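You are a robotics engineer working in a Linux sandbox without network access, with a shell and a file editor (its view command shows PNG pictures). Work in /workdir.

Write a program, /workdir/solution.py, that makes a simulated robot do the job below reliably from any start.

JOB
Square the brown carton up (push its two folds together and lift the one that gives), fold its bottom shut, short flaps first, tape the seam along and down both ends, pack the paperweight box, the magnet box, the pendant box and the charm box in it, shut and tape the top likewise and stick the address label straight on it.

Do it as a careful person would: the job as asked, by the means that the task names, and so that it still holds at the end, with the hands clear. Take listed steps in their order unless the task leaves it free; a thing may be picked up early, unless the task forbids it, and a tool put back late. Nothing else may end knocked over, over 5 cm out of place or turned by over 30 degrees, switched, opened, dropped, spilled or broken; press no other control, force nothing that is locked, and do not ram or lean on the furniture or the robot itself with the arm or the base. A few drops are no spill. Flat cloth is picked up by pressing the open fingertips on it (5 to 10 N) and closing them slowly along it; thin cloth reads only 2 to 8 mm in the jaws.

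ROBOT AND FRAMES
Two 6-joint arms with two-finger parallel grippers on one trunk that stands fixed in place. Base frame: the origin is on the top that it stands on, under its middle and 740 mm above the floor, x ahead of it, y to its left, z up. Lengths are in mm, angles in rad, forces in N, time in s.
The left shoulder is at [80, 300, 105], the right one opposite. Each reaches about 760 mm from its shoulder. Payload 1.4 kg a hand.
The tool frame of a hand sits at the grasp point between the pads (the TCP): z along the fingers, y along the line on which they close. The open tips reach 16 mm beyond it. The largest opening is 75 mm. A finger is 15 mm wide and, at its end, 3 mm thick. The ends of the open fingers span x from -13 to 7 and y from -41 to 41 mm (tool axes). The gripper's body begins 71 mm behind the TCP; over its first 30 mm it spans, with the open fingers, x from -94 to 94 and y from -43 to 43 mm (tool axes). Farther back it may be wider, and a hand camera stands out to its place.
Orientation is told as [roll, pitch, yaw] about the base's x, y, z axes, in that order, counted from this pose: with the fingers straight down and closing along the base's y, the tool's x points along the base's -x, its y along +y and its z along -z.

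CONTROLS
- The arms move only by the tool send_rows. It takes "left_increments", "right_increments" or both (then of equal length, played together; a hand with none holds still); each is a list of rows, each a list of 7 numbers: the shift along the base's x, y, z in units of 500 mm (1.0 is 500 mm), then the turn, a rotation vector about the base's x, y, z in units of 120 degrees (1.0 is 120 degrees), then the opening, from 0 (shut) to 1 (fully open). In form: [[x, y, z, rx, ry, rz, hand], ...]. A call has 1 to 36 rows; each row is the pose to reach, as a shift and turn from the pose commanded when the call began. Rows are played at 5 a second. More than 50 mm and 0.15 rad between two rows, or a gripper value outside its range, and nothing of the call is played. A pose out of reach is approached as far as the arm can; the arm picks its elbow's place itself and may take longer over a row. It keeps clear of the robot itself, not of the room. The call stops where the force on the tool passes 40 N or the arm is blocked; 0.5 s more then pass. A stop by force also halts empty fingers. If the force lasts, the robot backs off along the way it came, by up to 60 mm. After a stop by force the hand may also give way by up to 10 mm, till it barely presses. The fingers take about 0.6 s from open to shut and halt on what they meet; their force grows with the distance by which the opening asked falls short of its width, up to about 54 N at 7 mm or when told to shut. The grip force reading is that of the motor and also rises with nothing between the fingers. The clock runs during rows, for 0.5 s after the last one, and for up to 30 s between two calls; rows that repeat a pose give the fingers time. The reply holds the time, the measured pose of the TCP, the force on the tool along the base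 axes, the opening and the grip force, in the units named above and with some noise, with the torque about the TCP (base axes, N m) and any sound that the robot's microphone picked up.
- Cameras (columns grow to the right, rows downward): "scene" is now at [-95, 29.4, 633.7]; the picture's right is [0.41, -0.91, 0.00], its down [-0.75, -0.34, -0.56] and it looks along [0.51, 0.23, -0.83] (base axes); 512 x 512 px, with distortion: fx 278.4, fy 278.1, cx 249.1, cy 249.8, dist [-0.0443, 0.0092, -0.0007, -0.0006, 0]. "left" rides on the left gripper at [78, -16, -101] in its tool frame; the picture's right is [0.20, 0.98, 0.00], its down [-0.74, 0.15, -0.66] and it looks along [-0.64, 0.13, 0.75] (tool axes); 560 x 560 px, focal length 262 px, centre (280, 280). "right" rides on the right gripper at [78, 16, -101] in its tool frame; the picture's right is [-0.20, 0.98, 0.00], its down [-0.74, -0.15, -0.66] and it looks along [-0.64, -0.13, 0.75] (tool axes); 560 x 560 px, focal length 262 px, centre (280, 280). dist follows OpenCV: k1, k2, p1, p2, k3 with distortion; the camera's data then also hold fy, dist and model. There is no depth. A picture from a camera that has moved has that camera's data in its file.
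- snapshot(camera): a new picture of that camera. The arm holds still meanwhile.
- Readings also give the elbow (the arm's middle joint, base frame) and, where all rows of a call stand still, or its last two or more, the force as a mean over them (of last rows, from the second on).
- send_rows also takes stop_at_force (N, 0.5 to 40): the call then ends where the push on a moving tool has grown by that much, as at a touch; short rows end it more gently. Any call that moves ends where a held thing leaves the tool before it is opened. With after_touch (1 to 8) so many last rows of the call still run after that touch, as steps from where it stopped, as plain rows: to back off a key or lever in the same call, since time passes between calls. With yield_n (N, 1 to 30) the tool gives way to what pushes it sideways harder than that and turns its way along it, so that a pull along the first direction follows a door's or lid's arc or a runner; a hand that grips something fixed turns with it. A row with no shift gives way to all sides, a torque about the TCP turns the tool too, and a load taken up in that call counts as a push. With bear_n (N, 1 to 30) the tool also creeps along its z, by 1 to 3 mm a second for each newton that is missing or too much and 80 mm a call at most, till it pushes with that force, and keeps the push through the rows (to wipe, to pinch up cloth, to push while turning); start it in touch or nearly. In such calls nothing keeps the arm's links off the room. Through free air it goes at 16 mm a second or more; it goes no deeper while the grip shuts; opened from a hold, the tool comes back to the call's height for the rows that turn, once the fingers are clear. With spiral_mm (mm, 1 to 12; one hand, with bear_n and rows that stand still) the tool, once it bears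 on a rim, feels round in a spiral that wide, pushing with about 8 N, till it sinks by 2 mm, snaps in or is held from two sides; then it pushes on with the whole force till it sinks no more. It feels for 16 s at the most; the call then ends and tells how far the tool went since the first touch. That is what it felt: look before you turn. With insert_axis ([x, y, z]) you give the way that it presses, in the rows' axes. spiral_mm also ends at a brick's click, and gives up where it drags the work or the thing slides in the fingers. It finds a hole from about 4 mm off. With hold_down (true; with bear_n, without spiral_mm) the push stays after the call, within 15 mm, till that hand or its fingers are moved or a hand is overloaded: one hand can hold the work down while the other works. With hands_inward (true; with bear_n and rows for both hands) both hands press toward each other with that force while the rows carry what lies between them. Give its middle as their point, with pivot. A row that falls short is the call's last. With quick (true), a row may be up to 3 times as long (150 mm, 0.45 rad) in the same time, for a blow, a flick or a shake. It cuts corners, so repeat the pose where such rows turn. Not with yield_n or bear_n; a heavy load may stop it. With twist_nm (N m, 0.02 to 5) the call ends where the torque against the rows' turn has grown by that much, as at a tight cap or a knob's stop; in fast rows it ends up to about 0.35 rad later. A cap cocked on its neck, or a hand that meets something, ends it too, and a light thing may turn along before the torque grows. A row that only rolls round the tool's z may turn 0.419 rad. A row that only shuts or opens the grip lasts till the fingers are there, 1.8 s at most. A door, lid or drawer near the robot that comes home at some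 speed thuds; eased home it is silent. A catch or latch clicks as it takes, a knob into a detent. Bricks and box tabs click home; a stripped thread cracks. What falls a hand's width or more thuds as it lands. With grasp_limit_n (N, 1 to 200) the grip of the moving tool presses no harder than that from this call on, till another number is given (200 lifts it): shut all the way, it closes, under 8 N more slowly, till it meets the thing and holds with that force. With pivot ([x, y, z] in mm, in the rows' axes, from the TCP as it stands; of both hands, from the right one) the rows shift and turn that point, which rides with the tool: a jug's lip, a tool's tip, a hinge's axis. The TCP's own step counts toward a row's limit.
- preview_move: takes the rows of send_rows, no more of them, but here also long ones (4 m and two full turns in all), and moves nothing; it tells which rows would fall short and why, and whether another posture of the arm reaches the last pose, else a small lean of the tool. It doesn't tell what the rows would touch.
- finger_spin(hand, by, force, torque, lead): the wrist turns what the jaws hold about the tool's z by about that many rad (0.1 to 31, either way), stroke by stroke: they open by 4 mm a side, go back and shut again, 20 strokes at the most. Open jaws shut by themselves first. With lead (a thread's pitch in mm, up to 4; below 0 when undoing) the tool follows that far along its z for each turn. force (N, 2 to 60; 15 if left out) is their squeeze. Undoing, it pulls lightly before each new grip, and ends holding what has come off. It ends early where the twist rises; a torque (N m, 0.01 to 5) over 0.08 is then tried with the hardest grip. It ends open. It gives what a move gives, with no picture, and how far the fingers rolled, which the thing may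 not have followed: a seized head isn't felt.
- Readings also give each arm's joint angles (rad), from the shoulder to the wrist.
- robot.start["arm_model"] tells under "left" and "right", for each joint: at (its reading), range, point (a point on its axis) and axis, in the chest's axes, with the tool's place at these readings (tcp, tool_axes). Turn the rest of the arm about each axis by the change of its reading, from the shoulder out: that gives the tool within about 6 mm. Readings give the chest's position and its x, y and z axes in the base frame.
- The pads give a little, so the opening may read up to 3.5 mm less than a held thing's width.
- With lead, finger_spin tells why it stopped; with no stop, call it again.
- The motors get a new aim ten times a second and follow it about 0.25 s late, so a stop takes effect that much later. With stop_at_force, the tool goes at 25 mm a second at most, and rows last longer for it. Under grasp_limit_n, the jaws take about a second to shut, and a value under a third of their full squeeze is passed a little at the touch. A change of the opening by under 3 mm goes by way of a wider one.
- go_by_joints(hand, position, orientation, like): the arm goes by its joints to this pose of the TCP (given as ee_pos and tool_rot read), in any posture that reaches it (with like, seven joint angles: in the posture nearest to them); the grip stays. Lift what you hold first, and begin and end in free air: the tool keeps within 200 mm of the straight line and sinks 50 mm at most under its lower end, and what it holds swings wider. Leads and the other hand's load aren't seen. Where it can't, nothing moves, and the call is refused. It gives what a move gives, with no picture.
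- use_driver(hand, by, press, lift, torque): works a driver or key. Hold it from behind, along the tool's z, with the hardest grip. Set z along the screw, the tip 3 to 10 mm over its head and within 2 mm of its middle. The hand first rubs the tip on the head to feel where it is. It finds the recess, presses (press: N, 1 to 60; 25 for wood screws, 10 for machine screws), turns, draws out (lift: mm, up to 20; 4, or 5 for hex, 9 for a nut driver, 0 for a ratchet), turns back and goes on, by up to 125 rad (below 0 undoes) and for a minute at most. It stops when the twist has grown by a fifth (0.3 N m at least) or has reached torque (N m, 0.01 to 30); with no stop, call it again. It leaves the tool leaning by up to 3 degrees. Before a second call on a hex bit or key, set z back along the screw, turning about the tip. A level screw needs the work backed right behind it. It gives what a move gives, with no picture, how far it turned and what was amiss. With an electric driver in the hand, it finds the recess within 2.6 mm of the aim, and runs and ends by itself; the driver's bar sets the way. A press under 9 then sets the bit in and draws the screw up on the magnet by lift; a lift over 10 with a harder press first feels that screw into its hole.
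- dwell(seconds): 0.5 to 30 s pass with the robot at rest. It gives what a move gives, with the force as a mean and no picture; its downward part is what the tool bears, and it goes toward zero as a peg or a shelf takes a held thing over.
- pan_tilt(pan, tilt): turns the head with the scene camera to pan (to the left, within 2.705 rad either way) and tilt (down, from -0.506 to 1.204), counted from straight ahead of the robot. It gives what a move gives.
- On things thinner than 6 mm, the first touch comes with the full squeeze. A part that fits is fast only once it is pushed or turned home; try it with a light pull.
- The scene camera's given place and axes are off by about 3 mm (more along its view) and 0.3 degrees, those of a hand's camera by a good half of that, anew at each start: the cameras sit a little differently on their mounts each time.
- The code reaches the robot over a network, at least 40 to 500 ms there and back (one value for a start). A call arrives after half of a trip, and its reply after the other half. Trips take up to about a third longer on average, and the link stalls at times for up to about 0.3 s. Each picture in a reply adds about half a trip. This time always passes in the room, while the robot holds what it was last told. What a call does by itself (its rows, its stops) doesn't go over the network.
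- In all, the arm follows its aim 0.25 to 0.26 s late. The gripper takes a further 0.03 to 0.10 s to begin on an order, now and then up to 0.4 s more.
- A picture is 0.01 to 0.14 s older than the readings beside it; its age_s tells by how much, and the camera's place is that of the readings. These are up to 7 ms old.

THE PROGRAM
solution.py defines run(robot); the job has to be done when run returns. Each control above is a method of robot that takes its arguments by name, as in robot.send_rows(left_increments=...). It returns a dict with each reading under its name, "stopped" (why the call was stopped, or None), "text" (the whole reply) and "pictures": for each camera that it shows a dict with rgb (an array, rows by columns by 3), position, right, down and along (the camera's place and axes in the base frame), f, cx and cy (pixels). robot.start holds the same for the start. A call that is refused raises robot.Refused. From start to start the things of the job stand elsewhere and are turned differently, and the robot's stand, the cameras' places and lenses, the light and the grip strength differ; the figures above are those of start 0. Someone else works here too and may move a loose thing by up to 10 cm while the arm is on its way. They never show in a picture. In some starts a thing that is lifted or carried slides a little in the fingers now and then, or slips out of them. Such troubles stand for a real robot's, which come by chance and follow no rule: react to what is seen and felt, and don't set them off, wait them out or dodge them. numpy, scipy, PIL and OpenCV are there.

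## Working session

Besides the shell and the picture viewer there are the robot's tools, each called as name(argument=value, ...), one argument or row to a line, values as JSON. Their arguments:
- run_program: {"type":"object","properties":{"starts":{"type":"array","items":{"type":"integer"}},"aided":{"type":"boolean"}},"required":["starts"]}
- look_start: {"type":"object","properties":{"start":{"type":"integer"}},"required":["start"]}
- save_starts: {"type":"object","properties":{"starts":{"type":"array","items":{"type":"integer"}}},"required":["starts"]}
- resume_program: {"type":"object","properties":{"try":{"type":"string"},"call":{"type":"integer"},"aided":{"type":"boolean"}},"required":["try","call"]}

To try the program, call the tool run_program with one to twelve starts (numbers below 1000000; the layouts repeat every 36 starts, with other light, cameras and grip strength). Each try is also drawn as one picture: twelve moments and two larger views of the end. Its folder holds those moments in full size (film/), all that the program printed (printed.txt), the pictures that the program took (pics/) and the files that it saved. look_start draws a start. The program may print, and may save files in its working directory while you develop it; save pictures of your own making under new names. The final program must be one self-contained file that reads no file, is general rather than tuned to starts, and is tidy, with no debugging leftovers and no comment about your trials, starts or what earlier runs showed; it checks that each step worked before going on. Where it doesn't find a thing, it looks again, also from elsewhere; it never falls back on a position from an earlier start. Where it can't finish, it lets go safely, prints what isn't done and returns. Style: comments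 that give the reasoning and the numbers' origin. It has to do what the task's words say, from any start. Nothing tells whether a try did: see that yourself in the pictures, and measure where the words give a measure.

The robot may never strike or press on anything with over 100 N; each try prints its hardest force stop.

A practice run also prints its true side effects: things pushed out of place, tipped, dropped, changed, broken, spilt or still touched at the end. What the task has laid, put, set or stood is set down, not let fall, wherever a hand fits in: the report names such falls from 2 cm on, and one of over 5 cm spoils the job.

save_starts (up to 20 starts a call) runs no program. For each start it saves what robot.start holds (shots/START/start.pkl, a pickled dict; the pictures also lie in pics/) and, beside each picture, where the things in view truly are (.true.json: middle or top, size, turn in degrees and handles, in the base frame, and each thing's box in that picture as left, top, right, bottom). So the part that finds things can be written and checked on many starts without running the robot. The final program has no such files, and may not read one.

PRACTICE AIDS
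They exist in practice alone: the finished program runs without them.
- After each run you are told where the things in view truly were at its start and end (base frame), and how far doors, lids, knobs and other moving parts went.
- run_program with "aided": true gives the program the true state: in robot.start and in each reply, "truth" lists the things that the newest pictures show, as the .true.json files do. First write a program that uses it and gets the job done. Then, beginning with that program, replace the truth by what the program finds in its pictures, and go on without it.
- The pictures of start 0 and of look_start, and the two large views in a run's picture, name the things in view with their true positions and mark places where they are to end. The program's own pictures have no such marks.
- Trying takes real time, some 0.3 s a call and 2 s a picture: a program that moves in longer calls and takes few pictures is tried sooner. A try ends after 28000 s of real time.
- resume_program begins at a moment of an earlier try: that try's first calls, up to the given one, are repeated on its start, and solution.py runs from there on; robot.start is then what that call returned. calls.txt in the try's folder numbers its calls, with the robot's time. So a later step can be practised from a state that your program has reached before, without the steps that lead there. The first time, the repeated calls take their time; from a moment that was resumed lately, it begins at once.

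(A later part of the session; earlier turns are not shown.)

run_program(
  starts=[2016,2055,2093,2134,2171,2212,2251,2290,2329,2367,2405,2446],
  aided=false,
)

```text
start 2016: the program ran to its end; ended at 861 s after 541 calls; force stops 0; side effects: none; picture: runs/112_start2016/film.png
truly, at the start (base frame, mm): paperweight box middle [282.0, -10.0, 28.0], turned -160.0 degrees; brown carton inside top [254.0, 231.0, 74.0], turned 99.0 degrees; magnet box middle [186.0, -39.0, 28.0], turned -168.0 degrees; pendant box middle [310.0, -106.0, 28.0], turned -165.0 degrees; charm box middle [214.0, -135.0, 28.0], turned -157.0 degrees; address label middle [318.0, 682.0, 75.0], turned 81.0 degrees; brown carton front bottom flap middle [295.0, 237.0, 2.0], turned to 0.0 degrees (shut 90.0, open 0.0); brown carton left bottom flap middle [296.0, 207.0, 8.0], turned to 0.0 degrees (shut 90.0, open 0.0); brown carton back bottom flap middle [274.0, 375.0, 11.0], turned to 0.0 degrees (shut 90.0, open 0.0); brown carton left wall middle [214.0, 194.0, 8.0], turned to 2.0 degrees (shut 90.0, open 0.0); brown carton back wall middle [189.0, 362.0, 11.0], turned to 178.0 degrees (shut 90.0, open 0.0); goods board middle [248.0, -72.0, 4.0], turned -163.0 degrees; brown carton left top flap middle [133.0, 182.0, 8.0], turned to 0.0 degrees (shut 90.0, open 0.0); brown carton front top flap middle [124.0, 211.0, 2.0], turned to 0.0 degrees (shut 90.0, open 0.0); brown carton back top flap middle [103.0, 349.0, 11.0], turned to 0.0 degrees (shut 90.0, open 0.0); red tape gun middle [175.0, 523.0, 29.0], turned 176.0 degrees
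truly, at the end (base frame, mm): brown carton middle [308.0, 99.0, 52.0], turned -168.0 degrees; address label middle [290.0, 172.0, 106.0], turned -80.0 degrees; brown carton back top flap middle [282.0, 204.0, 103.0], turned to 89.9 degrees (shut 90.0, open 0.0); brown carton back wall middle [275.0, 239.0, 52.0], turned to 91.8 degrees (shut 90.0, open 0.0); red tape gun middle [170.0, 529.0, 29.0], turned 177.0 degrees; brown carton right top flap middle [227.0, 156.0, 98.0], turned to 91.3 degrees (shut 90.0, open 0.0); brown carton front top flap middle [301.0, 134.0, 103.0], turned to 90.3 degrees (shut 90.0, open 0.0); label feeder middle [292.0, 687.0, 38.0], turned 81.0 degrees; brown carton right wall middle [192.0, 148.0, 52.0], turned to 88.2 degrees (shut 90.0, open 0.0); goods board middle [247.0, -74.0, 4.0], turned -163.0 degrees
truly, parts that move: brown carton front bottom flap turns from 90 (shut) to 0 (open) degrees: 0 at the start, -0.1 to 90.4 on the way, 90 at the end; brown carton left bottom flap turns from 90 (shut) to 0 (open) degrees: 0 at the start, 0 to 171.7 on the way, 89.7 at the end; brown carton back bottom flap turns from 90 (shut) to 0 (open) degrees: 0 at the start, -0.1 to 90.3 on the way, 90 at the end; brown carton left wall turns from 90 (shut) to 0 (open) degrees: 2 at the start, 2 to 135 on the way, 88.2 at the end; brown carton back wall turns from 90 (shut) to 0 (open) degrees: 178 at the start, 45 to 178 on the way, 91.8 at the end; brown carton left top flap turns from 90 (shut) to 0 (open) degrees: 0 at the start, -1.6 to 129.4 on the way, 90 at the end; brown carton front top flap turns from 90 (shut) to 0 (open) degrees: 0 at the start, -0.3 to 90.4 on the way, 90.3 at the end; brown carton back top flap turns from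 90 (shut) to 0 (open) degrees: 0 at the start, -0.8 to 90 on the way, 89.9 at the end

start 2055: the program ran to its end; ended at 946 s after 592 calls; force stops 0; side effects: none; picture: runs/112_start2055/film.png
truly, at the start (base frame, mm): paperweight box middle [311.0, -450.0, 28.0], turned -171.0 degrees; brown carton inside top [233.0, -157.0, 74.0], turned -169.0 degrees; magnet box middle [212.0, -461.0, 28.0], turned -179.0 degrees; pendant box middle [322.0, -550.0, 28.0], turned -176.0 degrees; charm box middle [223.0, -561.0, 28.0], turned -168.0 degrees; address label middle [239.0, 286.0, 75.0], turned 65.0 degrees; goods board middle [267.0, -506.0, 4.0], turned -174.0 degrees; label feeder middle [216.0, 297.0, 38.0], turned 65.0 degrees; red tape gun middle [227.0, 92.0, 29.0], turned -177.0 degrees; brown carton back top flap middle [119.0, -311.0, 11.0], turned to 0.0 degrees (shut 90.0, open 0.0); brown carton front top flap middle [257.0, -285.0, 2.0], turned to 0.0 degrees (shut 90.0, open 0.0); brown carton left top flap middle [286.0, -276.0, 8.0], turned to 0.0 degrees (shut 90.0, open 0.0); brown carton back wall middle [104.0, -226.0, 11.0], turned to 178.0 degrees (shut 90.0, open 0.0); brown carton left bottom flap middle [256.0, -114.0, 8.0], turned to 0.0 degrees (shut 90.0, open 0.0)
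truly, at the end (base frame, mm): address label middle [305.0, -77.0, 105.0], turned -77.0 degrees; label feeder middle [216.0, 297.0, 38.0], turned 65.0 degrees; goods board middle [267.0, -506.0, 4.0], turned -174.0 degrees; brown carton front top flap middle [318.0, -112.0, 103.0], turned to 90.3 degrees (shut 90.0, open 0.0); brown carton right top flap middle [241.0, -93.0, 99.0], turned to 90.7 degrees (shut 90.0, open 0.0); brown carton right wall middle [207.0, -103.0, 52.0], turned to 87.3 degrees (shut 90.0, open 0.0); brown carton left top flap middle [370.0, -63.0, 99.0], turned to 89.9 degrees (shut 90.0, open 0.0); brown carton back top flap middle [294.0, -44.0, 103.0], turned to 90.1 degrees (shut 90.0, open 0.0); red tape gun middle [228.0, 90.0, 29.0], turned -177.0 degrees; brown carton left wall middle [405.0, -52.0, 52.0], turned to 87.3 degrees (shut 90.0, open 0.0)
truly, parts that move: brown carton back top flap turns from 90 (shut) to 0 (open) degrees: 0 at the start, -0.8 to 90.2 on the way, 90.1 at the end; brown carton front top flap turns from 90 (shut) to 0 (open) degrees: 0 at the start, 0 to 90.4 on the way, 90.3 at the end; brown carton left top flap turns from 90 (shut) to 0 (open) degrees: 0 at the start, -1.5 to 125.6 on the way, 89.9 at the end; brown carton back wall turns from 90 (shut) to 0 (open) degrees: 178 at the start, 45 to 178 on the way, 92.7 at the end; brown carton left bottom flap turns from 90 (shut) to 0 (open) degrees: 0 at the start, 0 to 171.5 on the way, 89.8 at the end; brown carton left wall turns from 90 (shut) to 0 (open) degrees: 2 at the start, 2 to 135 on the way, 87.3 at the end; brown carton front bottom flap turns from 90 (shut) to 0 (open) degrees: 0 at the start, -0.5 to 90.4 on the way, 90 at the end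; brown carton back bottom flap turns from 90 (shut) to 0 (open) degrees: 0 at the start, -0.7 to 90.3 on the way, 90 at the end

start 2093: the program ran to its end; ended at 1057 s after 540 calls; force stops 0; side effects: none; picture: runs/112_start2093/film.png
truly, at the start (base frame, mm): paperweight box middle [235.0, -52.0, 28.0], turned 5.0 degrees; brown carton inside top [269.0, 225.0, 74.0], turned 92.0 degrees; magnet box middle [335.0, -50.0, 28.0], turned -3.0 degrees; pendant box middle [233.0, 48.0, 28.0], turned 0.0 degrees; charm box middle [333.0, 50.0, 28.0], turned 8.0 degrees; address label middle [282.0, 682.0, 75.0], turned 85.0 degrees; brown carton back bottom flap middle [306.0, 366.0, 11.0], turned to 0.0 degrees (shut 90.0, open 0.0); brown carton front bottom flap middle [310.0, 226.0, 2.0], turned to 0.0 degrees (shut 90.0, open 0.0); brown carton left bottom flap middle [308.0, 196.0, 8.0], turned to 0.0 degrees (shut 90.0, open 0.0); brown carton back wall middle [220.0, 363.0, 11.0], turned to 178.0 degrees (shut 90.0, open 0.0); brown carton left wall middle [225.0, 193.0, 8.0], turned to 2.0 degrees (shut 90.0, open 0.0); brown carton back top flap middle [133.0, 360.0, 11.0], turned to 0.0 degrees (shut 90.0, open 0.0); brown carton front top flap middle [138.0, 221.0, 2.0], turned to 0.0 degrees (shut 90.0, open 0.0); brown carton left top flap middle [143.0, 191.0, 8.0], turned to 0.0 degrees (shut 90.0, open 0.0); goods board middle [284.0, -1.0, 4.0], turned 2.0 degrees; red tape gun middle [175.0, 533.0, 29.0], turned -179.0 degrees
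truly, at the end (base frame, mm): brown carton middle [311.0, 173.0, 52.0], turned -167.0 degrees; address label middle [290.0, 244.0, 105.0], turned -80.0 degrees; brown carton back top flap middle [280.0, 276.0, 103.0], turned to 90.1 degrees (shut 90.0, open 0.0); brown carton back wall middle [272.0, 311.0, 52.0], turned to 92.7 degrees (shut 90.0, open 0.0); brown carton front top flap middle [302.0, 207.0, 103.0], turned to 90.3 degrees (shut 90.0, open 0.0); brown carton right top flap middle [226.0, 228.0, 98.0], turned to 92.2 degrees (shut 90.0, open 0.0); red tape gun middle [169.0, 536.0, 29.0], turned -179.0 degrees; brown carton right wall middle [192.0, 219.0, 52.0], turned to 87.3 degrees (shut 90.0, open 0.0); label feeder middle [256.0, 685.0, 38.0], turned 85.0 degrees
truly, parts that move: brown carton back bottom flap turns from 90 (shut) to 0 (open) degrees: 0 at the start, -1.4 to 90.6 on the way, 90 at the end; brown carton front bottom flap turns from 90 (shut) to 0 (open) degrees: 0 at the start, -0.1 to 90.4 on the way, 90.1 at the end; brown carton left bottom flap turns from 90 (shut) to 0 (open) degrees: 0 at the start, 0 to 172 on the way, 89.7 at the end; brown carton back wall turns from 90 (shut) to 0 (open) degrees: 178 at the start, 45 to 178 on the way, 92.7 at the end; brown carton left wall turns from 90 (shut) to 0 (open) degrees: 2 at the start, 2 to 135 on the way, 87.3 at the end; brown carton back top flap turns from 90 (shut) to 0 (open) degrees: 0 at the start, -1.1 to 90.3 on the way, 90.1 at the end; brown carton front top flap turns from 90 (shut) to 0 (open) degrees: 0 at the start, -0.5 to 90.4 on the way, 90.3 at the end; brown carton left top flap turns from 90 (shut) to 0 (open) degrees: 0 at the start, -1.5 to 133.9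 on the way, 90 at the end

start 2134: the program ran to its end; ended at 1010 s after 606 calls; force stops 0; side effects: none; picture: runs/112_start2134/film.png
truly, at the start (base frame, mm): paperweight box middle [116.0, -616.0, 28.0], turned 23.0 degrees; brown carton inside top [319.0, -189.0, 74.0], turned 176.0 degrees; magnet box middle [210.0, -582.0, 28.0], turned 15.0 degrees; pendant box middle [82.0, -523.0, 28.0], turned 18.0 degrees; charm box middle [175.0, -488.0, 28.0], turned 26.0 degrees; address label middle [331.0, 150.0, 75.0], turned 105.0 degrees; brown carton left top flap middle [340.0, -318.0, 8.0], turned to 0.0 degrees (shut 90.0, open 0.0); brown carton left wall middle [346.0, -236.0, 8.0], turned to 2.0 degrees (shut 90.0, open 0.0); brown carton front top flap middle [310.0, -320.0, 2.0], turned to 0.0 degrees (shut 90.0, open 0.0); brown carton left bottom flap middle [351.0, -154.0, 8.0], turned to 0.0 degrees (shut 90.0, open 0.0); label feeder middle [306.0, 143.0, 38.0], turned 105.0 degrees; brown carton front bottom flap middle [321.0, -148.0, 2.0], turned to 0.0 degrees (shut 90.0, open 0.0); brown carton back top flap middle [171.0, -311.0, 11.0], turned to 0.0 degrees (shut 90.0, open 0.0); brown carton back wall middle [176.0, -225.0, 11.0], turned to 178.0 degrees (shut 90.0, open 0.0); brown carton back bottom flap middle [182.0, -139.0, 11.0], turned to 0.0 degrees (shut 90.0, open 0.0); red tape gun middle [219.0, -23.0, 29.0], turned 174.0 degrees
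truly, at the end (base frame, mm): brown carton middle [323.0, -268.0, 52.0], turned -167.0 degrees; address label middle [303.0, -196.0, 105.0], turned 103.0 degrees; brown carton front top flap middle [315.0, -234.0, 103.0], turned to 90.3 degrees (shut 90.0, open 0.0); brown carton right top flap middle [238.0, -213.0, 99.0], turned to 91.0 degrees (shut 90.0, open 0.0); brown carton back top flap middle [292.0, -165.0, 103.0], turned to 90.1 degrees (shut 90.0, open 0.0); brown carton right wall middle [204.0, -222.0, 52.0], turned to 87.2 degrees (shut 90.0, open 0.0); brown carton left wall middle [402.0, -176.0, 52.0], turned to 87.2 degrees (shut 90.0, open 0.0); goods board middle [146.0, -552.0, 4.0], turned 20.0 degrees; label feeder middle [306.0, 143.0, 38.0], turned 104.0 degrees; brown carton back wall middle [284.0, -130.0, 52.0], turned to 92.8 degrees (shut 90.0, open 0.0)
truly, parts that move: brown carton left top flap turns from 90 (shut) to 0 (open) degrees: 0 at the start, -1.6 to 125.5 on the way, 89.9 at the end; brown carton left wall turns from 90 (shut) to 0 (open) degrees: 2 at the start, 2 to 135 on the way, 87.2 at the end; brown carton front top flap turns from 90 (shut) to 0 (open) degrees: 0 at the start, -0.1 to 90.3 on the way, 90.3 at the end; brown carton left bottom flap turns from 90 (shut) to 0 (open) degrees: 0 at the start, 0 to 172 on the way, 89.7 at the end; brown carton front bottom flap turns from 90 (shut) to 0 (open) degrees: 0 at the start, -0.4 to 90.4 on the way, 90.1 at the end; brown carton back top flap turns from 90 (shut) to 0 (open) degrees: 0 at the start, -1.4 to 90.3 on the way, 90.1 at the end; brown carton back wall turns from 90 (shut) to 0 (open) degrees: 178 at the start, 45 to 178 on the way, 92.8 at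 the end; brown carton back bottom flap turns from 90 (shut) to 0 (open) degrees: 0 at the start, -0.8 to 90.4 on the way, 90 at the end
While folding the short bottom flaps: the carton has moved.

start 2171: the program ran to its end; ended at 1062 s after 552 calls; force stops 0; side effects: none; picture: runs/112_start2171/film.png
truly, at the start (base frame, mm): paperweight box middle [230.0, -116.0, 28.0], turned 82.0 degrees; brown carton inside top [244.0, 206.0, 74.0], turned 77.0 degrees; magnet box middle [249.0, -18.0, 28.0], turned 74.0 degrees; pendant box middle [131.0, -97.0, 28.0], turned 77.0 degrees; charm box middle [150.0, 1.0, 28.0], turned 85.0 degrees; address label middle [237.0, 704.0, 75.0], turned 82.0 degrees; brown carton back bottom flap middle [317.0, 333.0, 11.0], turned to 0.0 degrees (shut 90.0, open 0.0); brown carton front bottom flap middle [285.0, 197.0, 2.0], turned to 0.0 degrees (shut 90.0, open 0.0); brown carton back wall middle [233.0, 353.0, 11.0], turned to 178.0 degrees (shut 90.0, open 0.0); brown carton left bottom flap middle [274.0, 168.0, 8.0], turned to 0.0 degrees (shut 90.0, open 0.0); brown carton left wall middle [194.0, 187.0, 8.0], turned to 2.0 degrees (shut 90.0, open 0.0); brown carton back top flap middle [149.0, 372.0, 11.0], turned to 0.0 degrees (shut 90.0, open 0.0); brown carton front top flap middle [117.0, 236.0, 2.0], turned to 0.0 degrees (shut 90.0, open 0.0); brown carton left top flap middle [114.0, 206.0, 8.0], turned to 0.0 degrees (shut 90.0, open 0.0); goods board middle [190.0, -58.0, 4.0], turned 79.0 degrees; red tape gun middle [130.0, 521.0, 29.0], turned -178.0 degrees
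truly, at the end (base frame, mm): brown carton middle [306.0, 112.0, 52.0], turned -167.0 degrees; address label middle [284.0, 185.0, 105.0], turned -78.0 degrees; brown carton back top flap middle [275.0, 215.0, 103.0], turned to 90.1 degrees (shut 90.0, open 0.0); brown carton back wall middle [267.0, 250.0, 52.0], turned to 92.8 degrees (shut 90.0, open 0.0); brown carton front top flap middle [298.0, 147.0, 103.0], turned to 90.3 degrees (shut 90.0, open 0.0); brown carton right top flap middle [222.0, 167.0, 98.0], turned to 92.5 degrees (shut 90.0, open 0.0); red tape gun middle [127.0, 525.0, 29.0], turned -178.0 degrees; brown carton right wall middle [187.0, 158.0, 52.0], turned to 87.2 degrees (shut 90.0, open 0.0); label feeder middle [212.0, 707.0, 38.0], turned 82.0 degrees; goods board middle [187.0, -68.0, 4.0], turned 79.0 degrees
truly, parts that move: brown carton back bottom flap turns from 90 (shut) to 0 (open) degrees: 0 at the start, 0 to 90.4 on the way, 90 at the end; brown carton front bottom flap turns from 90 (shut) to 0 (open) degrees: 0 at the start, -0.2 to 90.4 on the way, 90 at the end; brown carton back wall turns from 90 (shut) to 0 (open) degrees: 178 at the start, 45 to 178 on the way, 92.8 at the end; brown carton left bottom flap turns from 90 (shut) to 0 (open) degrees: 0 at the start, 0 to 171.9 on the way, 89.7 at the end; brown carton left wall turns from 90 (shut) to 0 (open) degrees: 2 at the start, 2 to 135 on the way, 87.2 at the end; brown carton back top flap turns from 90 (shut) to 0 (open) degrees: 0 at the start, -0.5 to 90.3 on the way, 90.1 at the end; brown carton front top flap turns from 90 (shut) to 0 (open) degrees: 0 at the start, -2.5 to 90.4 on the way, 90.3 at the end; brown carton left top flap turns from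 90 (shut) to 0 (open) degrees: 0 at the start, -1.7 to 128.4 on the way, 90 at the end

start 2212: the program ran to its end; ended at 934 s after 552 calls; force stops 0; side effects: none; picture: runs/112_start2212/film.png
truly, at the start (base frame, mm): paperweight box middle [281.0, -750.0, 28.0], turned 52.0 degrees; brown carton inside top [302.0, -388.0, 74.0], turned 87.0 degrees; magnet box middle [347.0, -674.0, 28.0], turned 44.0 degrees; pendant box middle [205.0, -684.0, 28.0], turned 47.0 degrees; charm box middle [271.0, -608.0, 28.0], turned 55.0 degrees; address label middle [308.0, 125.0, 75.0], turned 90.0 degrees; brown carton back bottom flap middle [350.0, -250.0, 11.0], turned to 0.0 degrees (shut 90.0, open 0.0); brown carton front bottom flap middle [343.0, -390.0, 2.0], turned to 0.0 degrees (shut 90.0, open 0.0); brown carton left bottom flap middle [338.0, -420.0, 8.0], turned to 0.0 degrees (shut 90.0, open 0.0); brown carton back wall middle [264.0, -246.0, 11.0], turned to 178.0 degrees (shut 90.0, open 0.0); brown carton left wall middle [256.0, -416.0, 8.0], turned to 2.0 degrees (shut 90.0, open 0.0); label feeder middle [282.0, 125.0, 38.0], turned 90.0 degrees; brown carton back top flap middle [178.0, -242.0, 11.0], turned to 0.0 degrees (shut 90.0, open 0.0); brown carton front top flap middle [171.0, -381.0, 2.0], turned to 0.0 degrees (shut 90.0, open 0.0); brown carton left top flap middle [173.0, -412.0, 8.0], turned to 0.0 degrees (shut 90.0, open 0.0); red tape gun middle [242.0, -15.0, 29.0], turned 180.0 degrees
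truly, at the end (base frame, mm): address label middle [300.0, -186.0, 107.0], turned 106.0 degrees; brown carton front top flap middle [312.0, -225.0, 103.0], turned to 90.3 degrees (shut 90.0, open 0.0); brown carton right top flap middle [235.0, -204.0, 98.0], turned to 91.7 degrees (shut 90.0, open 0.0); brown carton back top flap middle [289.0, -156.0, 103.0], turned to 89.7 degrees (shut 90.0, open 0.0); brown carton right wall middle [201.0, -213.0, 52.0], turned to 87.2 degrees (shut 90.0, open 0.0); brown carton left wall middle [399.0, -167.0, 52.0], turned to 87.2 degrees (shut 90.0, open 0.0); brown carton back wall middle [281.0, -121.0, 52.0], turned to 92.8 degrees (shut 90.0, open 0.0); label feeder middle [282.0, 125.0, 38.0], turned 90.0 degrees; goods board middle [276.0, -679.0, 4.0], turned 49.0 degrees
truly, parts that move: brown carton back bottom flap turns from 90 (shut) to 0 (open) degrees: 0 at the start, -0.6 to 90.5 on the way, 90 at the end; brown carton front bottom flap turns from 90 (shut) to 0 (open) degrees: 0 at the start, -0.5 to 90.4 on the way, 90.1 at the end; brown carton left bottom flap turns from 90 (shut) to 0 (open) degrees: 0 at the start, 0 to 172 on the way, 89.7 at the end; brown carton back wall turns from 90 (shut) to 0 (open) degrees: 178 at the start, 45 to 178 on the way, 92.8 at the end; brown carton left wall turns from 90 (shut) to 0 (open) degrees: 2 at the start, 2 to 135 on the way, 87.2 at the end; brown carton back top flap turns from 90 (shut) to 0 (open) degrees: 0 at the start, -0.6 to 90 on the way, 89.7 at the end; brown carton front top flap turns from 90 (shut) to 0 (open) degrees: 0 at the start, 0 to 90.4 on the way, 90.3 at the end; brown carton left top flap turns from 90 (shut) to 0 (open) degrees: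 0 at the start, -1.5 to 128.6 on the way, 90 at the end

start 2251: the program ran to its end; ended at 1064 s after 547 calls; force stops 0; side effects: none; picture: runs/112_start2251/film.png
truly, at the start (base frame, mm): paperweight box middle [323.0, -124.0, 28.0], turned 159.0 degrees; brown carton inside top [284.0, 143.0, 74.0], turned 101.0 degrees; magnet box middle [232.0, -84.0, 28.0], turned 151.0 degrees; pendant box middle [283.0, -216.0, 28.0], turned 154.0 degrees; charm box middle [191.0, -175.0, 28.0], turned 162.0 degrees; address label middle [242.0, 586.0, 75.0], turned 76.0 degrees; brown carton back bottom flap middle [297.0, 288.0, 11.0], turned to 0.0 degrees (shut 90.0, open 0.0); brown carton front bottom flap middle [324.0, 151.0, 2.0], turned to 0.0 degrees (shut 90.0, open 0.0); brown carton back wall middle [212.0, 271.0, 11.0], turned to 178.0 degrees (shut 90.0, open 0.0); brown carton left bottom flap middle [327.0, 121.0, 8.0], turned to 0.0 degrees (shut 90.0, open 0.0); goods board middle [257.0, -150.0, 4.0], turned 156.0 degrees; red tape gun middle [214.0, 436.0, 29.0], turned -178.0 degrees; brown carton left wall middle [246.0, 104.0, 8.0], turned to 2.0 degrees (shut 90.0, open 0.0); brown carton back top flap middle [128.0, 254.0, 11.0], turned to 0.0 degrees (shut 90.0, open 0.0); brown carton front top flap middle [155.0, 117.0, 2.0], turned to 0.0 degrees (shut 90.0, open 0.0); brown carton left top flap middle [165.0, 88.0, 8.0], turned to 0.0 degrees (shut 90.0, open 0.0)
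truly, at the end (base frame, mm): brown carton middle [310.0, 53.0, 52.0], turned -169.0 degrees; address label middle [291.0, 123.0, 105.0], turned -80.0 degrees; red tape gun middle [215.0, 441.0, 29.0], turned -179.0 degrees; brown carton back top flap middle [283.0, 157.0, 103.0], turned to 90.0 degrees (shut 90.0, open 0.0); label feeder middle [217.0, 593.0, 38.0], turned 77.0 degrees; brown carton back wall middle [276.0, 192.0, 52.0], turned to 92.8 degrees (shut 90.0, open 0.0); brown carton right top flap middle [228.0, 111.0, 98.0], turned to 92.6 degrees (shut 90.0, open 0.0); goods board middle [254.0, -161.0, 4.0], turned 156.0 degrees; brown carton front top flap middle [303.0, 88.0, 103.0], turned to 90.3 degrees (shut 90.0, open 0.0); brown carton right wall middle [193.0, 103.0, 52.0], turned to 87.2 degrees (shut 90.0, open 0.0)
truly, parts that move: brown carton back bottom flap turns from 90 (shut) to 0 (open) degrees: 0 at the start, -0.1 to 90.4 on the way, 90 at the end; brown carton front bottom flap turns from 90 (shut) to 0 (open) degrees: 0 at the start, 0 to 90.4 on the way, 90.1 at the end; brown carton back wall turns from 90 (shut) to 0 (open) degrees: 178 at the start, 45 to 178 on the way, 92.8 at the end; brown carton left bottom flap turns from 90 (shut) to 0 (open) degrees: 0 at the start, 0 to 172 on the way, 89.7 at the end; brown carton left wall turns from 90 (shut) to 0 (open) degrees: 2 at the start, 2 to 135 on the way, 87.2 at the end; brown carton back top flap turns from 90 (shut) to 0 (open) degrees: 0 at the start, -0.3 to 90.3 on the way, 90 at the end; brown carton front top flap turns from 90 (shut) to 0 (open) degrees: 0 at the start, -0.4 to 90.4 on the way, 90.3 at the end; brown carton left top flap turns from 90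 (shut) to 0 (open) degrees: 0 at the start, -1.5 to 131.7 on the way, 90 at the end

start 2290: the program ran to its end; ended at 865 s after 552 calls; force stops 0; side effects: none; picture: runs/112_start2290/film.png
truly, at the start (base frame, mm): paperweight box middle [173.0, -712.0, 28.0], turned -33.0 degrees; brown carton inside top [282.0, -338.0, 74.0], turned 82.0 degrees; magnet box middle [253.0, -771.0, 28.0], turned -41.0 degrees; pendant box middle [232.0, -631.0, 28.0], turned -38.0 degrees; charm box middle [313.0, -691.0, 28.0], turned -30.0 degrees; address label middle [324.0, 129.0, 75.0], turned 85.0 degrees; brown carton front bottom flap middle [323.0, -343.0, 2.0], turned to 0.0 degrees (shut 90.0, open 0.0); brown carton back bottom flap middle [341.0, -204.0, 11.0], turned to 0.0 degrees (shut 90.0, open 0.0); brown carton left bottom flap middle [315.0, -372.0, 8.0], turned to 0.0 degrees (shut 90.0, open 0.0); brown carton back wall middle [256.0, -193.0, 11.0], turned to 178.0 degrees (shut 90.0, open 0.0); label feeder middle [299.0, 131.0, 38.0], turned 85.0 degrees; brown carton left wall middle [234.0, -362.0, 8.0], turned to 2.0 degrees (shut 90.0, open 0.0); brown carton front top flap middle [152.0, -320.0, 2.0], turned to 0.0 degrees (shut 90.0, open 0.0); brown carton left top flap middle [152.0, -351.0, 8.0], turned to 0.0 degrees (shut 90.0, open 0.0); brown carton back top flap middle [170.0, -182.0, 11.0], turned to 0.0 degrees (shut 90.0, open 0.0); red tape gun middle [225.0, -15.0, 29.0], turned 180.0 degrees
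truly, at the end (base frame, mm): brown carton middle [313.0, -267.0, 52.0], turned -169.0 degrees; address label middle [299.0, -192.0, 105.0], turned 103.0 degrees; brown carton front top flap middle [306.0, -232.0, 103.0], turned to 90.3 degrees (shut 90.0, open 0.0); brown carton right top flap middle [231.0, -208.0, 98.0], turned to 91.4 degrees (shut 90.0, open 0.0); brown carton back top flap middle [287.0, -162.0, 103.0], turned to 90.1 degrees (shut 90.0, open 0.0); brown carton right wall middle [196.0, -216.0, 52.0], turned to 87.2 degrees (shut 90.0, open 0.0); brown carton left wall middle [397.0, -178.0, 52.0], turned to 87.2 degrees (shut 90.0, open 0.0); brown carton back wall middle [280.0, -127.0, 52.0], turned to 92.8 degrees (shut 90.0, open 0.0); brown carton back bottom flap middle [287.0, -162.0, 2.0], turned to 90.0 degrees (shut 90.0, open 0.0); label feeder middle [299.0, 131.0, 38.0], turned 85.0 degrees; goods board middle [243.0, -701.0, 4.0], turned -36.0 degrees
truly, parts that move: brown carton front bottom flap turns from 90 (shut) to 0 (open) degrees: 0 at the start, -0.4 to 90.5 on the way, 90.1 at the end; brown carton back bottom flap turns from 90 (shut) to 0 (open) degrees: 0 at the start, -1.5 to 90.5 on the way, 90 at the end; brown carton left bottom flap turns from 90 (shut) to 0 (open) degrees: 0 at the start, 0 to 172 on the way, 89.7 at the end; brown carton back wall turns from 90 (shut) to 0 (open) degrees: 178 at the start, 45 to 178 on the way, 92.8 at the end; brown carton left wall turns from 90 (shut) to 0 (open) degrees: 2 at the start, 2 to 135 on the way, 87.2 at the end; brown carton front top flap turns from 90 (shut) to 0 (open) degrees: 0 at the start, 0 to 90.4 on the way, 90.3 at the end; brown carton left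 top flap turns from 90 (shut) to 0 (open) degrees: 0 at the start, -1.6 to 133.3 on the way, 90 at the end; brown carton back top flap turns from 90 (shut) to 0 (open) degrees: 0 at the start, -0.9 to 90.3 on the way, 90.1 at the end

start 2329: the program ran to its end; ended at 962 s after 546 calls; force stops 0; side effects: none; picture: runs/112_start2329/film.png
truly, at the start (base frame, mm): paperweight box middle [250.0, -59.0, 28.0], turned -169.0 degrees; brown carton inside top [264.0, 166.0, 74.0], turned 98.0 degrees; magnet box middle [150.0, -72.0, 28.0], turned -177.0 degrees; pendant box middle [263.0, -158.0, 28.0], turned -174.0 degrees; charm box middle [164.0, -171.0, 28.0], turned -166.0 degrees; address label middle [274.0, 691.0, 75.0], turned 99.0 degrees; brown carton back bottom flap middle [285.0, 311.0, 11.0], turned to 0.0 degrees (shut 90.0, open 0.0); brown carton front bottom flap middle [305.0, 172.0, 2.0], turned to 0.0 degrees (shut 90.0, open 0.0); brown carton left bottom flap middle [306.0, 142.0, 8.0], turned to 0.0 degrees (shut 90.0, open 0.0); brown carton back wall middle [199.0, 298.0, 11.0], turned to 178.0 degrees (shut 90.0, open 0.0); brown carton left wall middle [224.0, 130.0, 8.0], turned to 2.0 degrees (shut 90.0, open 0.0); goods board middle [207.0, -115.0, 4.0], turned -172.0 degrees; brown carton back top flap middle [114.0, 285.0, 11.0], turned to 0.0 degrees (shut 90.0, open 0.0); brown carton front top flap middle [134.0, 147.0, 2.0], turned to 0.0 degrees (shut 90.0, open 0.0); red tape gun middle [189.0, 509.0, 29.0], turned -178.0 degrees; brown carton left top flap middle [143.0, 118.0, 8.0], turned to 0.0 degrees (shut 90.0, open 0.0)
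truly, at the end (base frame, mm): brown carton middle [312.0, 55.0, 52.0], turned -169.0 degrees; address label middle [289.0, 126.0, 105.0], turned -79.0 degrees; red tape gun middle [186.0, 512.0, 29.0], turned -177.0 degrees; brown carton back top flap middle [285.0, 160.0, 103.0], turned to 90.1 degrees (shut 90.0, open 0.0); brown carton back wall middle [277.0, 195.0, 52.0], turned to 92.8 degrees (shut 90.0, open 0.0); brown carton right top flap middle [230.0, 113.0, 98.0], turned to 91.8 degrees (shut 90.0, open 0.0); label feeder middle [248.0, 688.0, 38.0], turned 99.0 degrees; brown carton front top flap middle [305.0, 90.0, 103.0], turned to 90.3 degrees (shut 90.0, open 0.0); brown carton right wall middle [195.0, 105.0, 52.0], turned to 87.2 degrees (shut 90.0, open 0.0); goods board middle [210.0, -113.0, 4.0], turned -172.0 degrees
truly, parts that move: brown carton back bottom flap turns from 90 (shut) to 0 (open) degrees: 0 at the start, -0.4 to 90.4 on the way, 90 at the end; brown carton front bottom flap turns from 90 (shut) to 0 (open) degrees: 0 at the start, -0.1 to 90.4 on the way, 90 at the end; brown carton left bottom flap turns from 90 (shut) to 0 (open) degrees: 0 at the start, 0 to 172 on the way, 89.7 at the end; brown carton back wall turns from 90 (shut) to 0 (open) degrees: 178 at the start, 45 to 178 on the way, 92.8 at the end; brown carton left wall turns from 90 (shut) to 0 (open) degrees: 2 at the start, 2 to 135 on the way, 87.2 at the end; brown carton back top flap turns from 90 (shut) to 0 (open) degrees: 0 at the start, -0.1 to 90.3 on the way, 90.1 at the end; brown carton front top flap turns from 90 (shut) to 0 (open) degrees: 0 at the start, 0 to 90.4 on the way, 90.3 at the end; brown carton left top flap turns from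 90 (shut) to 0 (open) degrees: 0 at the start, -1.6 to 129.7 on the way, 90 at the end

start 2367: the program ran to its end; ended at 1099 s after 544 calls; force stops 0; side effects: none; picture: runs/112_start2367/film.png
truly, at the start (base frame, mm): paperweight box middle [131.0, -116.0, 28.0], turned 1.0 degrees; brown carton inside top [248.0, 231.0, 74.0], turned 92.0 degrees; magnet box middle [231.0, -120.0, 28.0], turned -7.0 degrees; pendant box middle [134.0, -16.0, 28.0], turned -4.0 degrees; charm box middle [234.0, -20.0, 28.0], turned 4.0 degrees; address label middle [312.0, 691.0, 75.0], turned 94.0 degrees; brown carton front bottom flap middle [289.0, 233.0, 2.0], turned to 0.0 degrees (shut 90.0, open 0.0); brown carton back bottom flap middle [284.0, 373.0, 11.0], turned to 0.0 degrees (shut 90.0, open 0.0); brown carton left bottom flap middle [287.0, 202.0, 8.0], turned to 0.0 degrees (shut 90.0, open 0.0); brown carton back wall middle [198.0, 369.0, 11.0], turned to 178.0 degrees (shut 90.0, open 0.0); brown carton left wall middle [204.0, 199.0, 8.0], turned to 2.0 degrees (shut 90.0, open 0.0); brown carton front top flap middle [117.0, 226.0, 2.0], turned to 0.0 degrees (shut 90.0, open 0.0); brown carton left top flap middle [122.0, 196.0, 8.0], turned to 0.0 degrees (shut 90.0, open 0.0); brown carton back top flap middle [111.0, 366.0, 11.0], turned to 0.0 degrees (shut 90.0, open 0.0); goods board middle [182.0, -68.0, 4.0], turned -2.0 degrees; red tape gun middle [165.0, 537.0, 29.0], turned -179.0 degrees
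truly, at the end (base frame, mm): brown carton middle [314.0, 107.0, 52.0], turned -167.0 degrees; address label middle [289.0, 181.0, 105.0], turned -79.0 degrees; brown carton back top flap middle [287.0, 212.0, 103.0], turned to 90.0 degrees (shut 90.0, open 0.0); brown carton back wall middle [279.0, 247.0, 52.0], turned to 91.8 degrees (shut 90.0, open 0.0); brown carton right top flap middle [232.0, 163.0, 97.0], turned to 92.9 degrees (shut 90.0, open 0.0); red tape gun middle [168.0, 540.0, 29.0], turned -178.0 degrees; brown carton front top flap middle [307.0, 142.0, 103.0], turned to 90.3 degrees (shut 90.0, open 0.0); label feeder middle [286.0, 689.0, 38.0], turned 94.0 degrees; brown carton right wall middle [197.0, 155.0, 52.0], turned to 88.2 degrees (shut 90.0, open 0.0); goods board middle [190.0, -73.0, 4.0], turned -2.0 degrees
truly, parts that move: brown carton front bottom flap turns from 90 (shut) to 0 (open) degrees: 0 at the start, 0 to 90.4 on the way, 90 at the end; brown carton back bottom flap turns from 90 (shut) to 0 (open) degrees: 0 at the start, -0.2 to 90.4 on the way, 90 at the end; brown carton left bottom flap turns from 90 (shut) to 0 (open) degrees: 0 at the start, 0 to 172 on the way, 89.7 at the end; brown carton back wall turns from 90 (shut) to 0 (open) degrees: 178 at the start, 45 to 178 on the way, 91.8 at the end; brown carton left wall turns from 90 (shut) to 0 (open) degrees: 2 at the start, 2 to 135 on the way, 88.2 at the end; brown carton front top flap turns from 90 (shut) to 0 (open) degrees: 0 at the start, -0.4 to 90.4 on the way, 90.3 at the end; brown carton left top flap turns from 90 (shut) to 0 (open) degrees: 0 at the start, -1.5 to 129.5 on the way, 90 at the end; brown carton back top flap turns from 90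 (shut) to 0 (open) degrees: 0 at the start, -1.1 to 90.1 on the way, 90 at the end

start 2405: the program ran to its end; ended at 361 s after 220 calls; force stops 2, the hardest at 40 N; side effects: none; picture: runs/112_start2405/film.png
truly, at the start (base frame, mm): paperweight box middle [284.0, -597.0, 28.0], turned -136.0 degrees; brown carton inside top [322.0, -340.0, 74.0], turned 90.0 degrees; magnet box middle [209.0, -664.0, 28.0], turned -144.0 degrees; pendant box middle [351.0, -672.0, 28.0], turned -141.0 degrees; charm box middle [276.0, -739.0, 28.0], turned -133.0 degrees; address label middle [308.0, 125.0, 75.0], turned 90.0 degrees; brown carton front bottom flap middle [363.0, -340.0, 2.0], turned to 0.0 degrees (shut 90.0, open 0.0); brown carton left bottom flap middle [359.0, -370.0, 8.0], turned to 0.0 degrees (shut 90.0, open 0.0); brown carton back bottom flap middle [363.0, -200.0, 11.0], turned to 0.0 degrees (shut 90.0, open 0.0); brown carton left wall middle [277.0, -370.0, 8.0], turned to 2.0 degrees (shut 90.0, open 0.0); brown carton back wall middle [277.0, -200.0, 11.0], turned to 178.0 degrees (shut 90.0, open 0.0); label feeder middle [282.0, 125.0, 38.0], turned 90.0 degrees; brown carton front top flap middle [191.0, -340.0, 2.0], turned to 0.0 degrees (shut 90.0, open 0.0); brown carton left top flap middle [195.0, -370.0, 8.0], turned to 0.0 degrees (shut 90.0, open 0.0); brown carton back top flap middle [191.0, -200.0, 11.0], turned to 0.0 degrees (shut 90.0, open 0.0); red tape gun middle [242.0, -15.0, 29.0], turned 180.0 degrees
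truly, at the end (base frame, mm): paperweight box middle [284.0, -595.0, 28.0], turned -136.0 degrees; brown carton inside top [352.0, -373.0, 74.0], turned 95.0 degrees; magnet box middle [209.0, -663.0, 28.0], turned -144.0 degrees; pendant box middle [350.0, -672.0, 28.0], turned -141.0 degrees; charm box middle [276.0, -738.0, 28.0], turned -133.0 degrees; address label middle [308.0, 125.0, 75.0], turned 90.0 degrees; brown carton back wall middle [299.0, -287.0, 112.0], turned to 130.4 degrees (shut 90.0, open 0.0); brown carton left wall middle [312.0, -433.0, 58.0], turned to 49.6 degrees (shut 90.0, open 0.0); brown carton back bottom flap middle [385.0, -279.0, 112.0], turned to 0.0 degrees (shut 90.0, open 0.0); brown carton left bottom flap middle [394.0, -426.0, 58.0], turned to 0.4 degrees (shut 90.0, open 0.0); brown carton back top flap middle [213.0, -295.0, 112.0], turned to 0.5 degrees (shut 90.0, open 0.0); brown carton left top flap middle [230.0, -440.0, 58.0], turned to 1.3 degrees (shut 90.0, open 0.0); red tape gun middle [336.0, 314.0, 29.0], turned -160.0 degrees; brown carton front top flap middle [221.0, -385.0, 2.0], turned to 0.2 degrees (shut 90.0, open 0.0); brown carton right wall middle [294.0, -231.0, 56.0], turned to 49.6 degrees (shut 90.0, open 0.0); brown carton right bottom flap middle [376.0, -224.0, 56.0], turned to -0.0 degrees (shut 90.0, open 0.0)
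truly, parts that move: brown carton front bottom flap turns from 90 (shut) to 0 (open) degrees: 0 at the start, 0 to 0.9 on the way, 0.9 at the end; brown carton left bottom flap turns from 90 (shut) to 0 (open) degrees: 0 at the start, 0 to 0.5 on the way, 0.4 at the end; brown carton back bottom flap turns from 90 (shut) to 0 (open) degrees: 0 at the start, 0 to 0 on the way, 0 at the end; brown carton left wall turns from 90 (shut) to 0 (open) degrees: 2 at the start, 2 to 100.9 on the way, 49.6 at the end; brown carton back wall turns from 90 (shut) to 0 (open) degrees: 178 at the start, 79.1 to 178 on the way, 130.4 at the end; brown carton front top flap turns from 90 (shut) to 0 (open) degrees: 0 at the start, 0 to 0.2 on the way, 0.2 at the end; brown carton left top flap turns from 90 (shut) to 0 (open) degrees: 0 at the start, 0 to 7.4 on the way, 1.3 at the end; brown carton back top flap turns from 90 (shut) to 0 (open) degrees: 0 at the start, 0 to 0.6 on the way, 0.5 at the end
While squaring the carton up: a move ended early (stopped in row 3 (right hand): the force on the tool passed its limit at 40 N (the readings are from after the stop); the commanded pose is now the measured one).
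While squaring the carton up: a move ended early (stopped in row 3 (right hand): the force on the tool passed its limit at 40 N (the readings are from after the stop); the commanded pose is now the measured one).
While squaring the carton up: the left hand cannot reach [ 301. -278.  114.].
While squaring the carton up: a finger has landed on something else.
While squaring the carton up: a finger has landed on something else.
Not done: squaring the carton up; standing it bottom up; folding the short bottom flaps; folding the long bottom flaps; taping the bottom; turning the carton upright; packing the goods; folding the short top flaps; folding the long top flaps; taping the top; sticking the label on; putting the board and the gun back.

start 2446: the program ran to its end; ended at 306 s after 199 calls; force stops 0; side effects: order goods was pushed out of place; picture: runs/112_start2446/film.png
truly, at the start (base frame, mm): brown carton middle [246.0, 304.0, 2.0], turned 173.0 degrees; paperweight box middle [281.0, -56.0, 28.0], turned -156.0 degrees; brown carton inside top [252.0, 348.0, 74.0], turned 173.0 degrees; magnet box middle [187.0, -91.0, 28.0], turned -164.0 degrees; pendant box middle [316.0, -149.0, 28.0], turned -161.0 degrees; charm box middle [222.0, -184.0, 28.0], turned -153.0 degrees; address label middle [231.0, 680.0, 75.0], turned 75.0 degrees; brown carton left wall middle [276.0, 300.0, 8.0], turned to 2.0 degrees (shut 90.0, open 0.0); brown carton left bottom flap middle [286.0, 381.0, 8.0], turned to 0.0 degrees (shut 90.0, open 0.0); brown carton left top flap middle [265.0, 218.0, 8.0], turned to 0.0 degrees (shut 90.0, open 0.0); brown carton front bottom flap middle [257.0, 389.0, 2.0], turned to 0.0 degrees (shut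 90.0, open 0.0); brown carton front top flap middle [235.0, 218.0, 2.0], turned to 0.0 degrees (shut 90.0, open 0.0); goods board middle [252.0, -120.0, 4.0], turned -159.0 degrees; red tape gun middle [212.0, 504.0, 29.0], turned 179.0 degrees; brown carton back wall middle [107.0, 322.0, 11.0], turned to 178.0 degrees (shut 90.0, open 0.0); brown carton back bottom flap middle [118.0, 407.0, 11.0], turned to 0.0 degrees (shut 90.0, open 0.0)
truly, at the end (base frame, mm): paperweight box middle [333.0, -250.0, 28.0], turned -157.0 degrees; brown carton inside top [252.0, 348.0, 74.0], turned 173.0 degrees; magnet box middle [239.0, -284.0, 28.0], turned -165.0 degrees; pendant box middle [367.0, -343.0, 28.0], turned -162.0 degrees; charm box middle [273.0, -378.0, 28.0], turned -154.0 degrees; brown carton left bottom flap middle [286.0, 381.0, 8.0], turned to 0.0 degrees (shut 90.0, open 0.0); brown carton front bottom flap middle [257.0, 389.0, 2.0], turned to 0.0 degrees (shut 90.0, open 0.0); goods board middle [303.0, -314.0, 4.0], turned -160.0 degrees; brown carton left wall middle [276.0, 300.0, 8.0], turned to 2.0 degrees (shut 90.0, open 0.0); red tape gun middle [212.0, 504.0, 29.0], turned 179.0 degrees; brown carton back bottom flap middle [118.0, 407.0, 11.0], turned to 0.0 degrees (shut 90.0, open 0.0); brown carton left top flap middle [265.0, 218.0, 8.0], turned to 0.0 degrees (shut 90.0, open 0.0); brown carton front top flap middle [235.0, 218.0, 2.0], turned to 0.0 degrees (shut 90.0, open 0.0); brown carton back wall middle [107.0, 322.0, 11.0], turned to 178.0 degrees (shut 90.0, open 0.0); brown carton back top flap middle [96.0, 236.0, 11.0], turned to 0.0 degrees (shut 90.0, open 0.0)
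truly, parts that move: brown carton left wall turns from 90 (shut) to 0 (open) degrees: 2 at the start, 2 to 2 on the way, 2 at the end; brown carton left bottom flap turns from 90 (shut) to 0 (open) degrees: 0 at the start, 0 to 0 on the way, 0 at the end; brown carton left top flap turns from 90 (shut) to 0 (open) degrees: 0 at the start, 0 to 0 on the way, 0 at the end; brown carton front bottom flap turns from 90 (shut) to 0 (open) degrees: 0 at the start, 0 to 0 on the way, 0 at the end; brown carton front top flap turns from 90 (shut) to 0 (open) degrees: 0 at the start, 0 to 0 on the way, 0 at the end; brown carton back wall turns from 90 (shut) to 0 (open) degrees: 178 at the start, 178 to 178 on the way, 178 at the end; brown carton back bottom flap turns from 90 (shut) to 0 (open) degrees: 0 at the start, 0 to 0 on the way, 0 at the end; brown carton back top flap turns from 90 (shut) to 0 (open) degrees: 0 at the start, 0 to 0 on the way, 0 at the end
While squaring the carton up: the carton has moved.
While squaring the carton up: the carton has moved.
While squaring the carton up: the carton has moved.
While squaring the carton up: the carton has moved.
While squaring the carton up: the carton has moved.
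Not done: squaring the carton up; standing it bottom up; folding the short bottom flaps; folding the long bottom flaps; taping the bottom; turning the carton upright; packing the goods; folding the short top flaps; folding the long top flaps; taping the top; sticking the label on; putting the board and the gun back.
```

```bash
cd /workdir; for d in runs/112_*; do echo "== $d"; cut -c1-220 $d/printed.txt; done
```

```text
== runs/112_start2016
== runs/112_start2055
== runs/112_start2093
== runs/112_start2134
While folding the short bottom flaps: the carton has moved.
== runs/112_start2171
== runs/112_start2212
== runs/112_start2251
== runs/112_start2290
== runs/112_start2329
== runs/112_start2367
== runs/112_start2405
While squaring the carton up: a move ended early (stopped in row 3 (right hand): the force on the tool passed its limit at 40 N (the readings are from after the stop); the commanded pose is now the measured one).
While squaring the carton up: a move ended early (stopped in row 3 (right hand): the force on the tool passed its limit at 40 N (the readings are from after the stop); the commanded pose is now the measured one).
While squaring the carton up: the left hand cannot reach [ 301. -278.  114.].
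While squaring the carton up: a finger has landed on something else.
While squaring the carton up: a finger has landed on something else.
Not done: squaring the carton up; standing it bottom up; folding the short bottom flaps; folding the long bottom flaps; taping the bottom; turning the carton upright; packing the goods; folding the short top flaps; foldi
== runs/112_start2446
While squaring the carton up: the carton has moved.
While squaring the carton up: the carton has moved.
While squaring the carton up: the carton has moved.
While squaring the carton up: the carton has moved.
While squaring the carton up: the carton has moved.
Not done: squaring the carton up; standing it bottom up; folding the short bottom flaps; folding the long bottom flaps; taping the bottom; turning the carton upright; packing the goods; folding the short top flaps; foldi
```

```bash
cd /workdir; ls runs | tail -15; cat runs/112_start2405/printed.txt; echo ------; cat runs/112_start2446/printed.txt; wc -l src/*.py solution.py
```

```text
109_start1251
110_start1325
111_start1251
112_start2016
112_start2055
112_start2093
112_start2134
112_start2171
112_start2212
112_start2251
112_start2290
112_start2329
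112_start2367
112_start2405
112_start2446
While squaring the carton up: a move ended early (stopped in row 3 (right hand): the force on the tool passed its limit at 40 N (the readings are from after the stop); the commanded pose is now the measured one).
While squaring the carton up: a move ended early (stopped in row 3 (right hand): the force on the tool passed its limit at 40 N (the readings are from after the stop); the commanded pose is now the measured one).
While squaring the carton up: the left hand cannot reach [ 301. -278.  114.].
While squaring the carton up: a finger has landed on something else.
While squaring the carton up: a finger has landed on something else.
Not done: squaring the carton up; standing it bottom up; folding the short bottom flaps; folding the long bottom flaps; taping the bottom; turning the carton upright; packing the goods; folding the short top flaps; folding the long top flaps; taping the top; sticking the label on; putting the board and the gun back.
------
While squaring the carton up: the carton has moved.
While squaring the carton up: the carton has moved.
While squaring the carton up: the carton has moved.
While squaring the carton up: the carton has moved.
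While squaring the carton up: the carton has moved.
Not done: squaring the carton up; standing it bottom up; folding the short bottom flaps; folding the long bottom flaps; taping the bottom; turning the carton upright; packing the goods; folding the short top flaps; folding the long top flaps; taping the top; sticking the label on; putting the board and the gun back.
   487 src/a_core.py
   338 src/b_sight.py
   128 src/c_things.py
   211 src/d_bench.py
   441 src/e_carton.py
   500 src/f_tools.py
    88 src/g_run.py
  2190 solution.py
  4383 total
```

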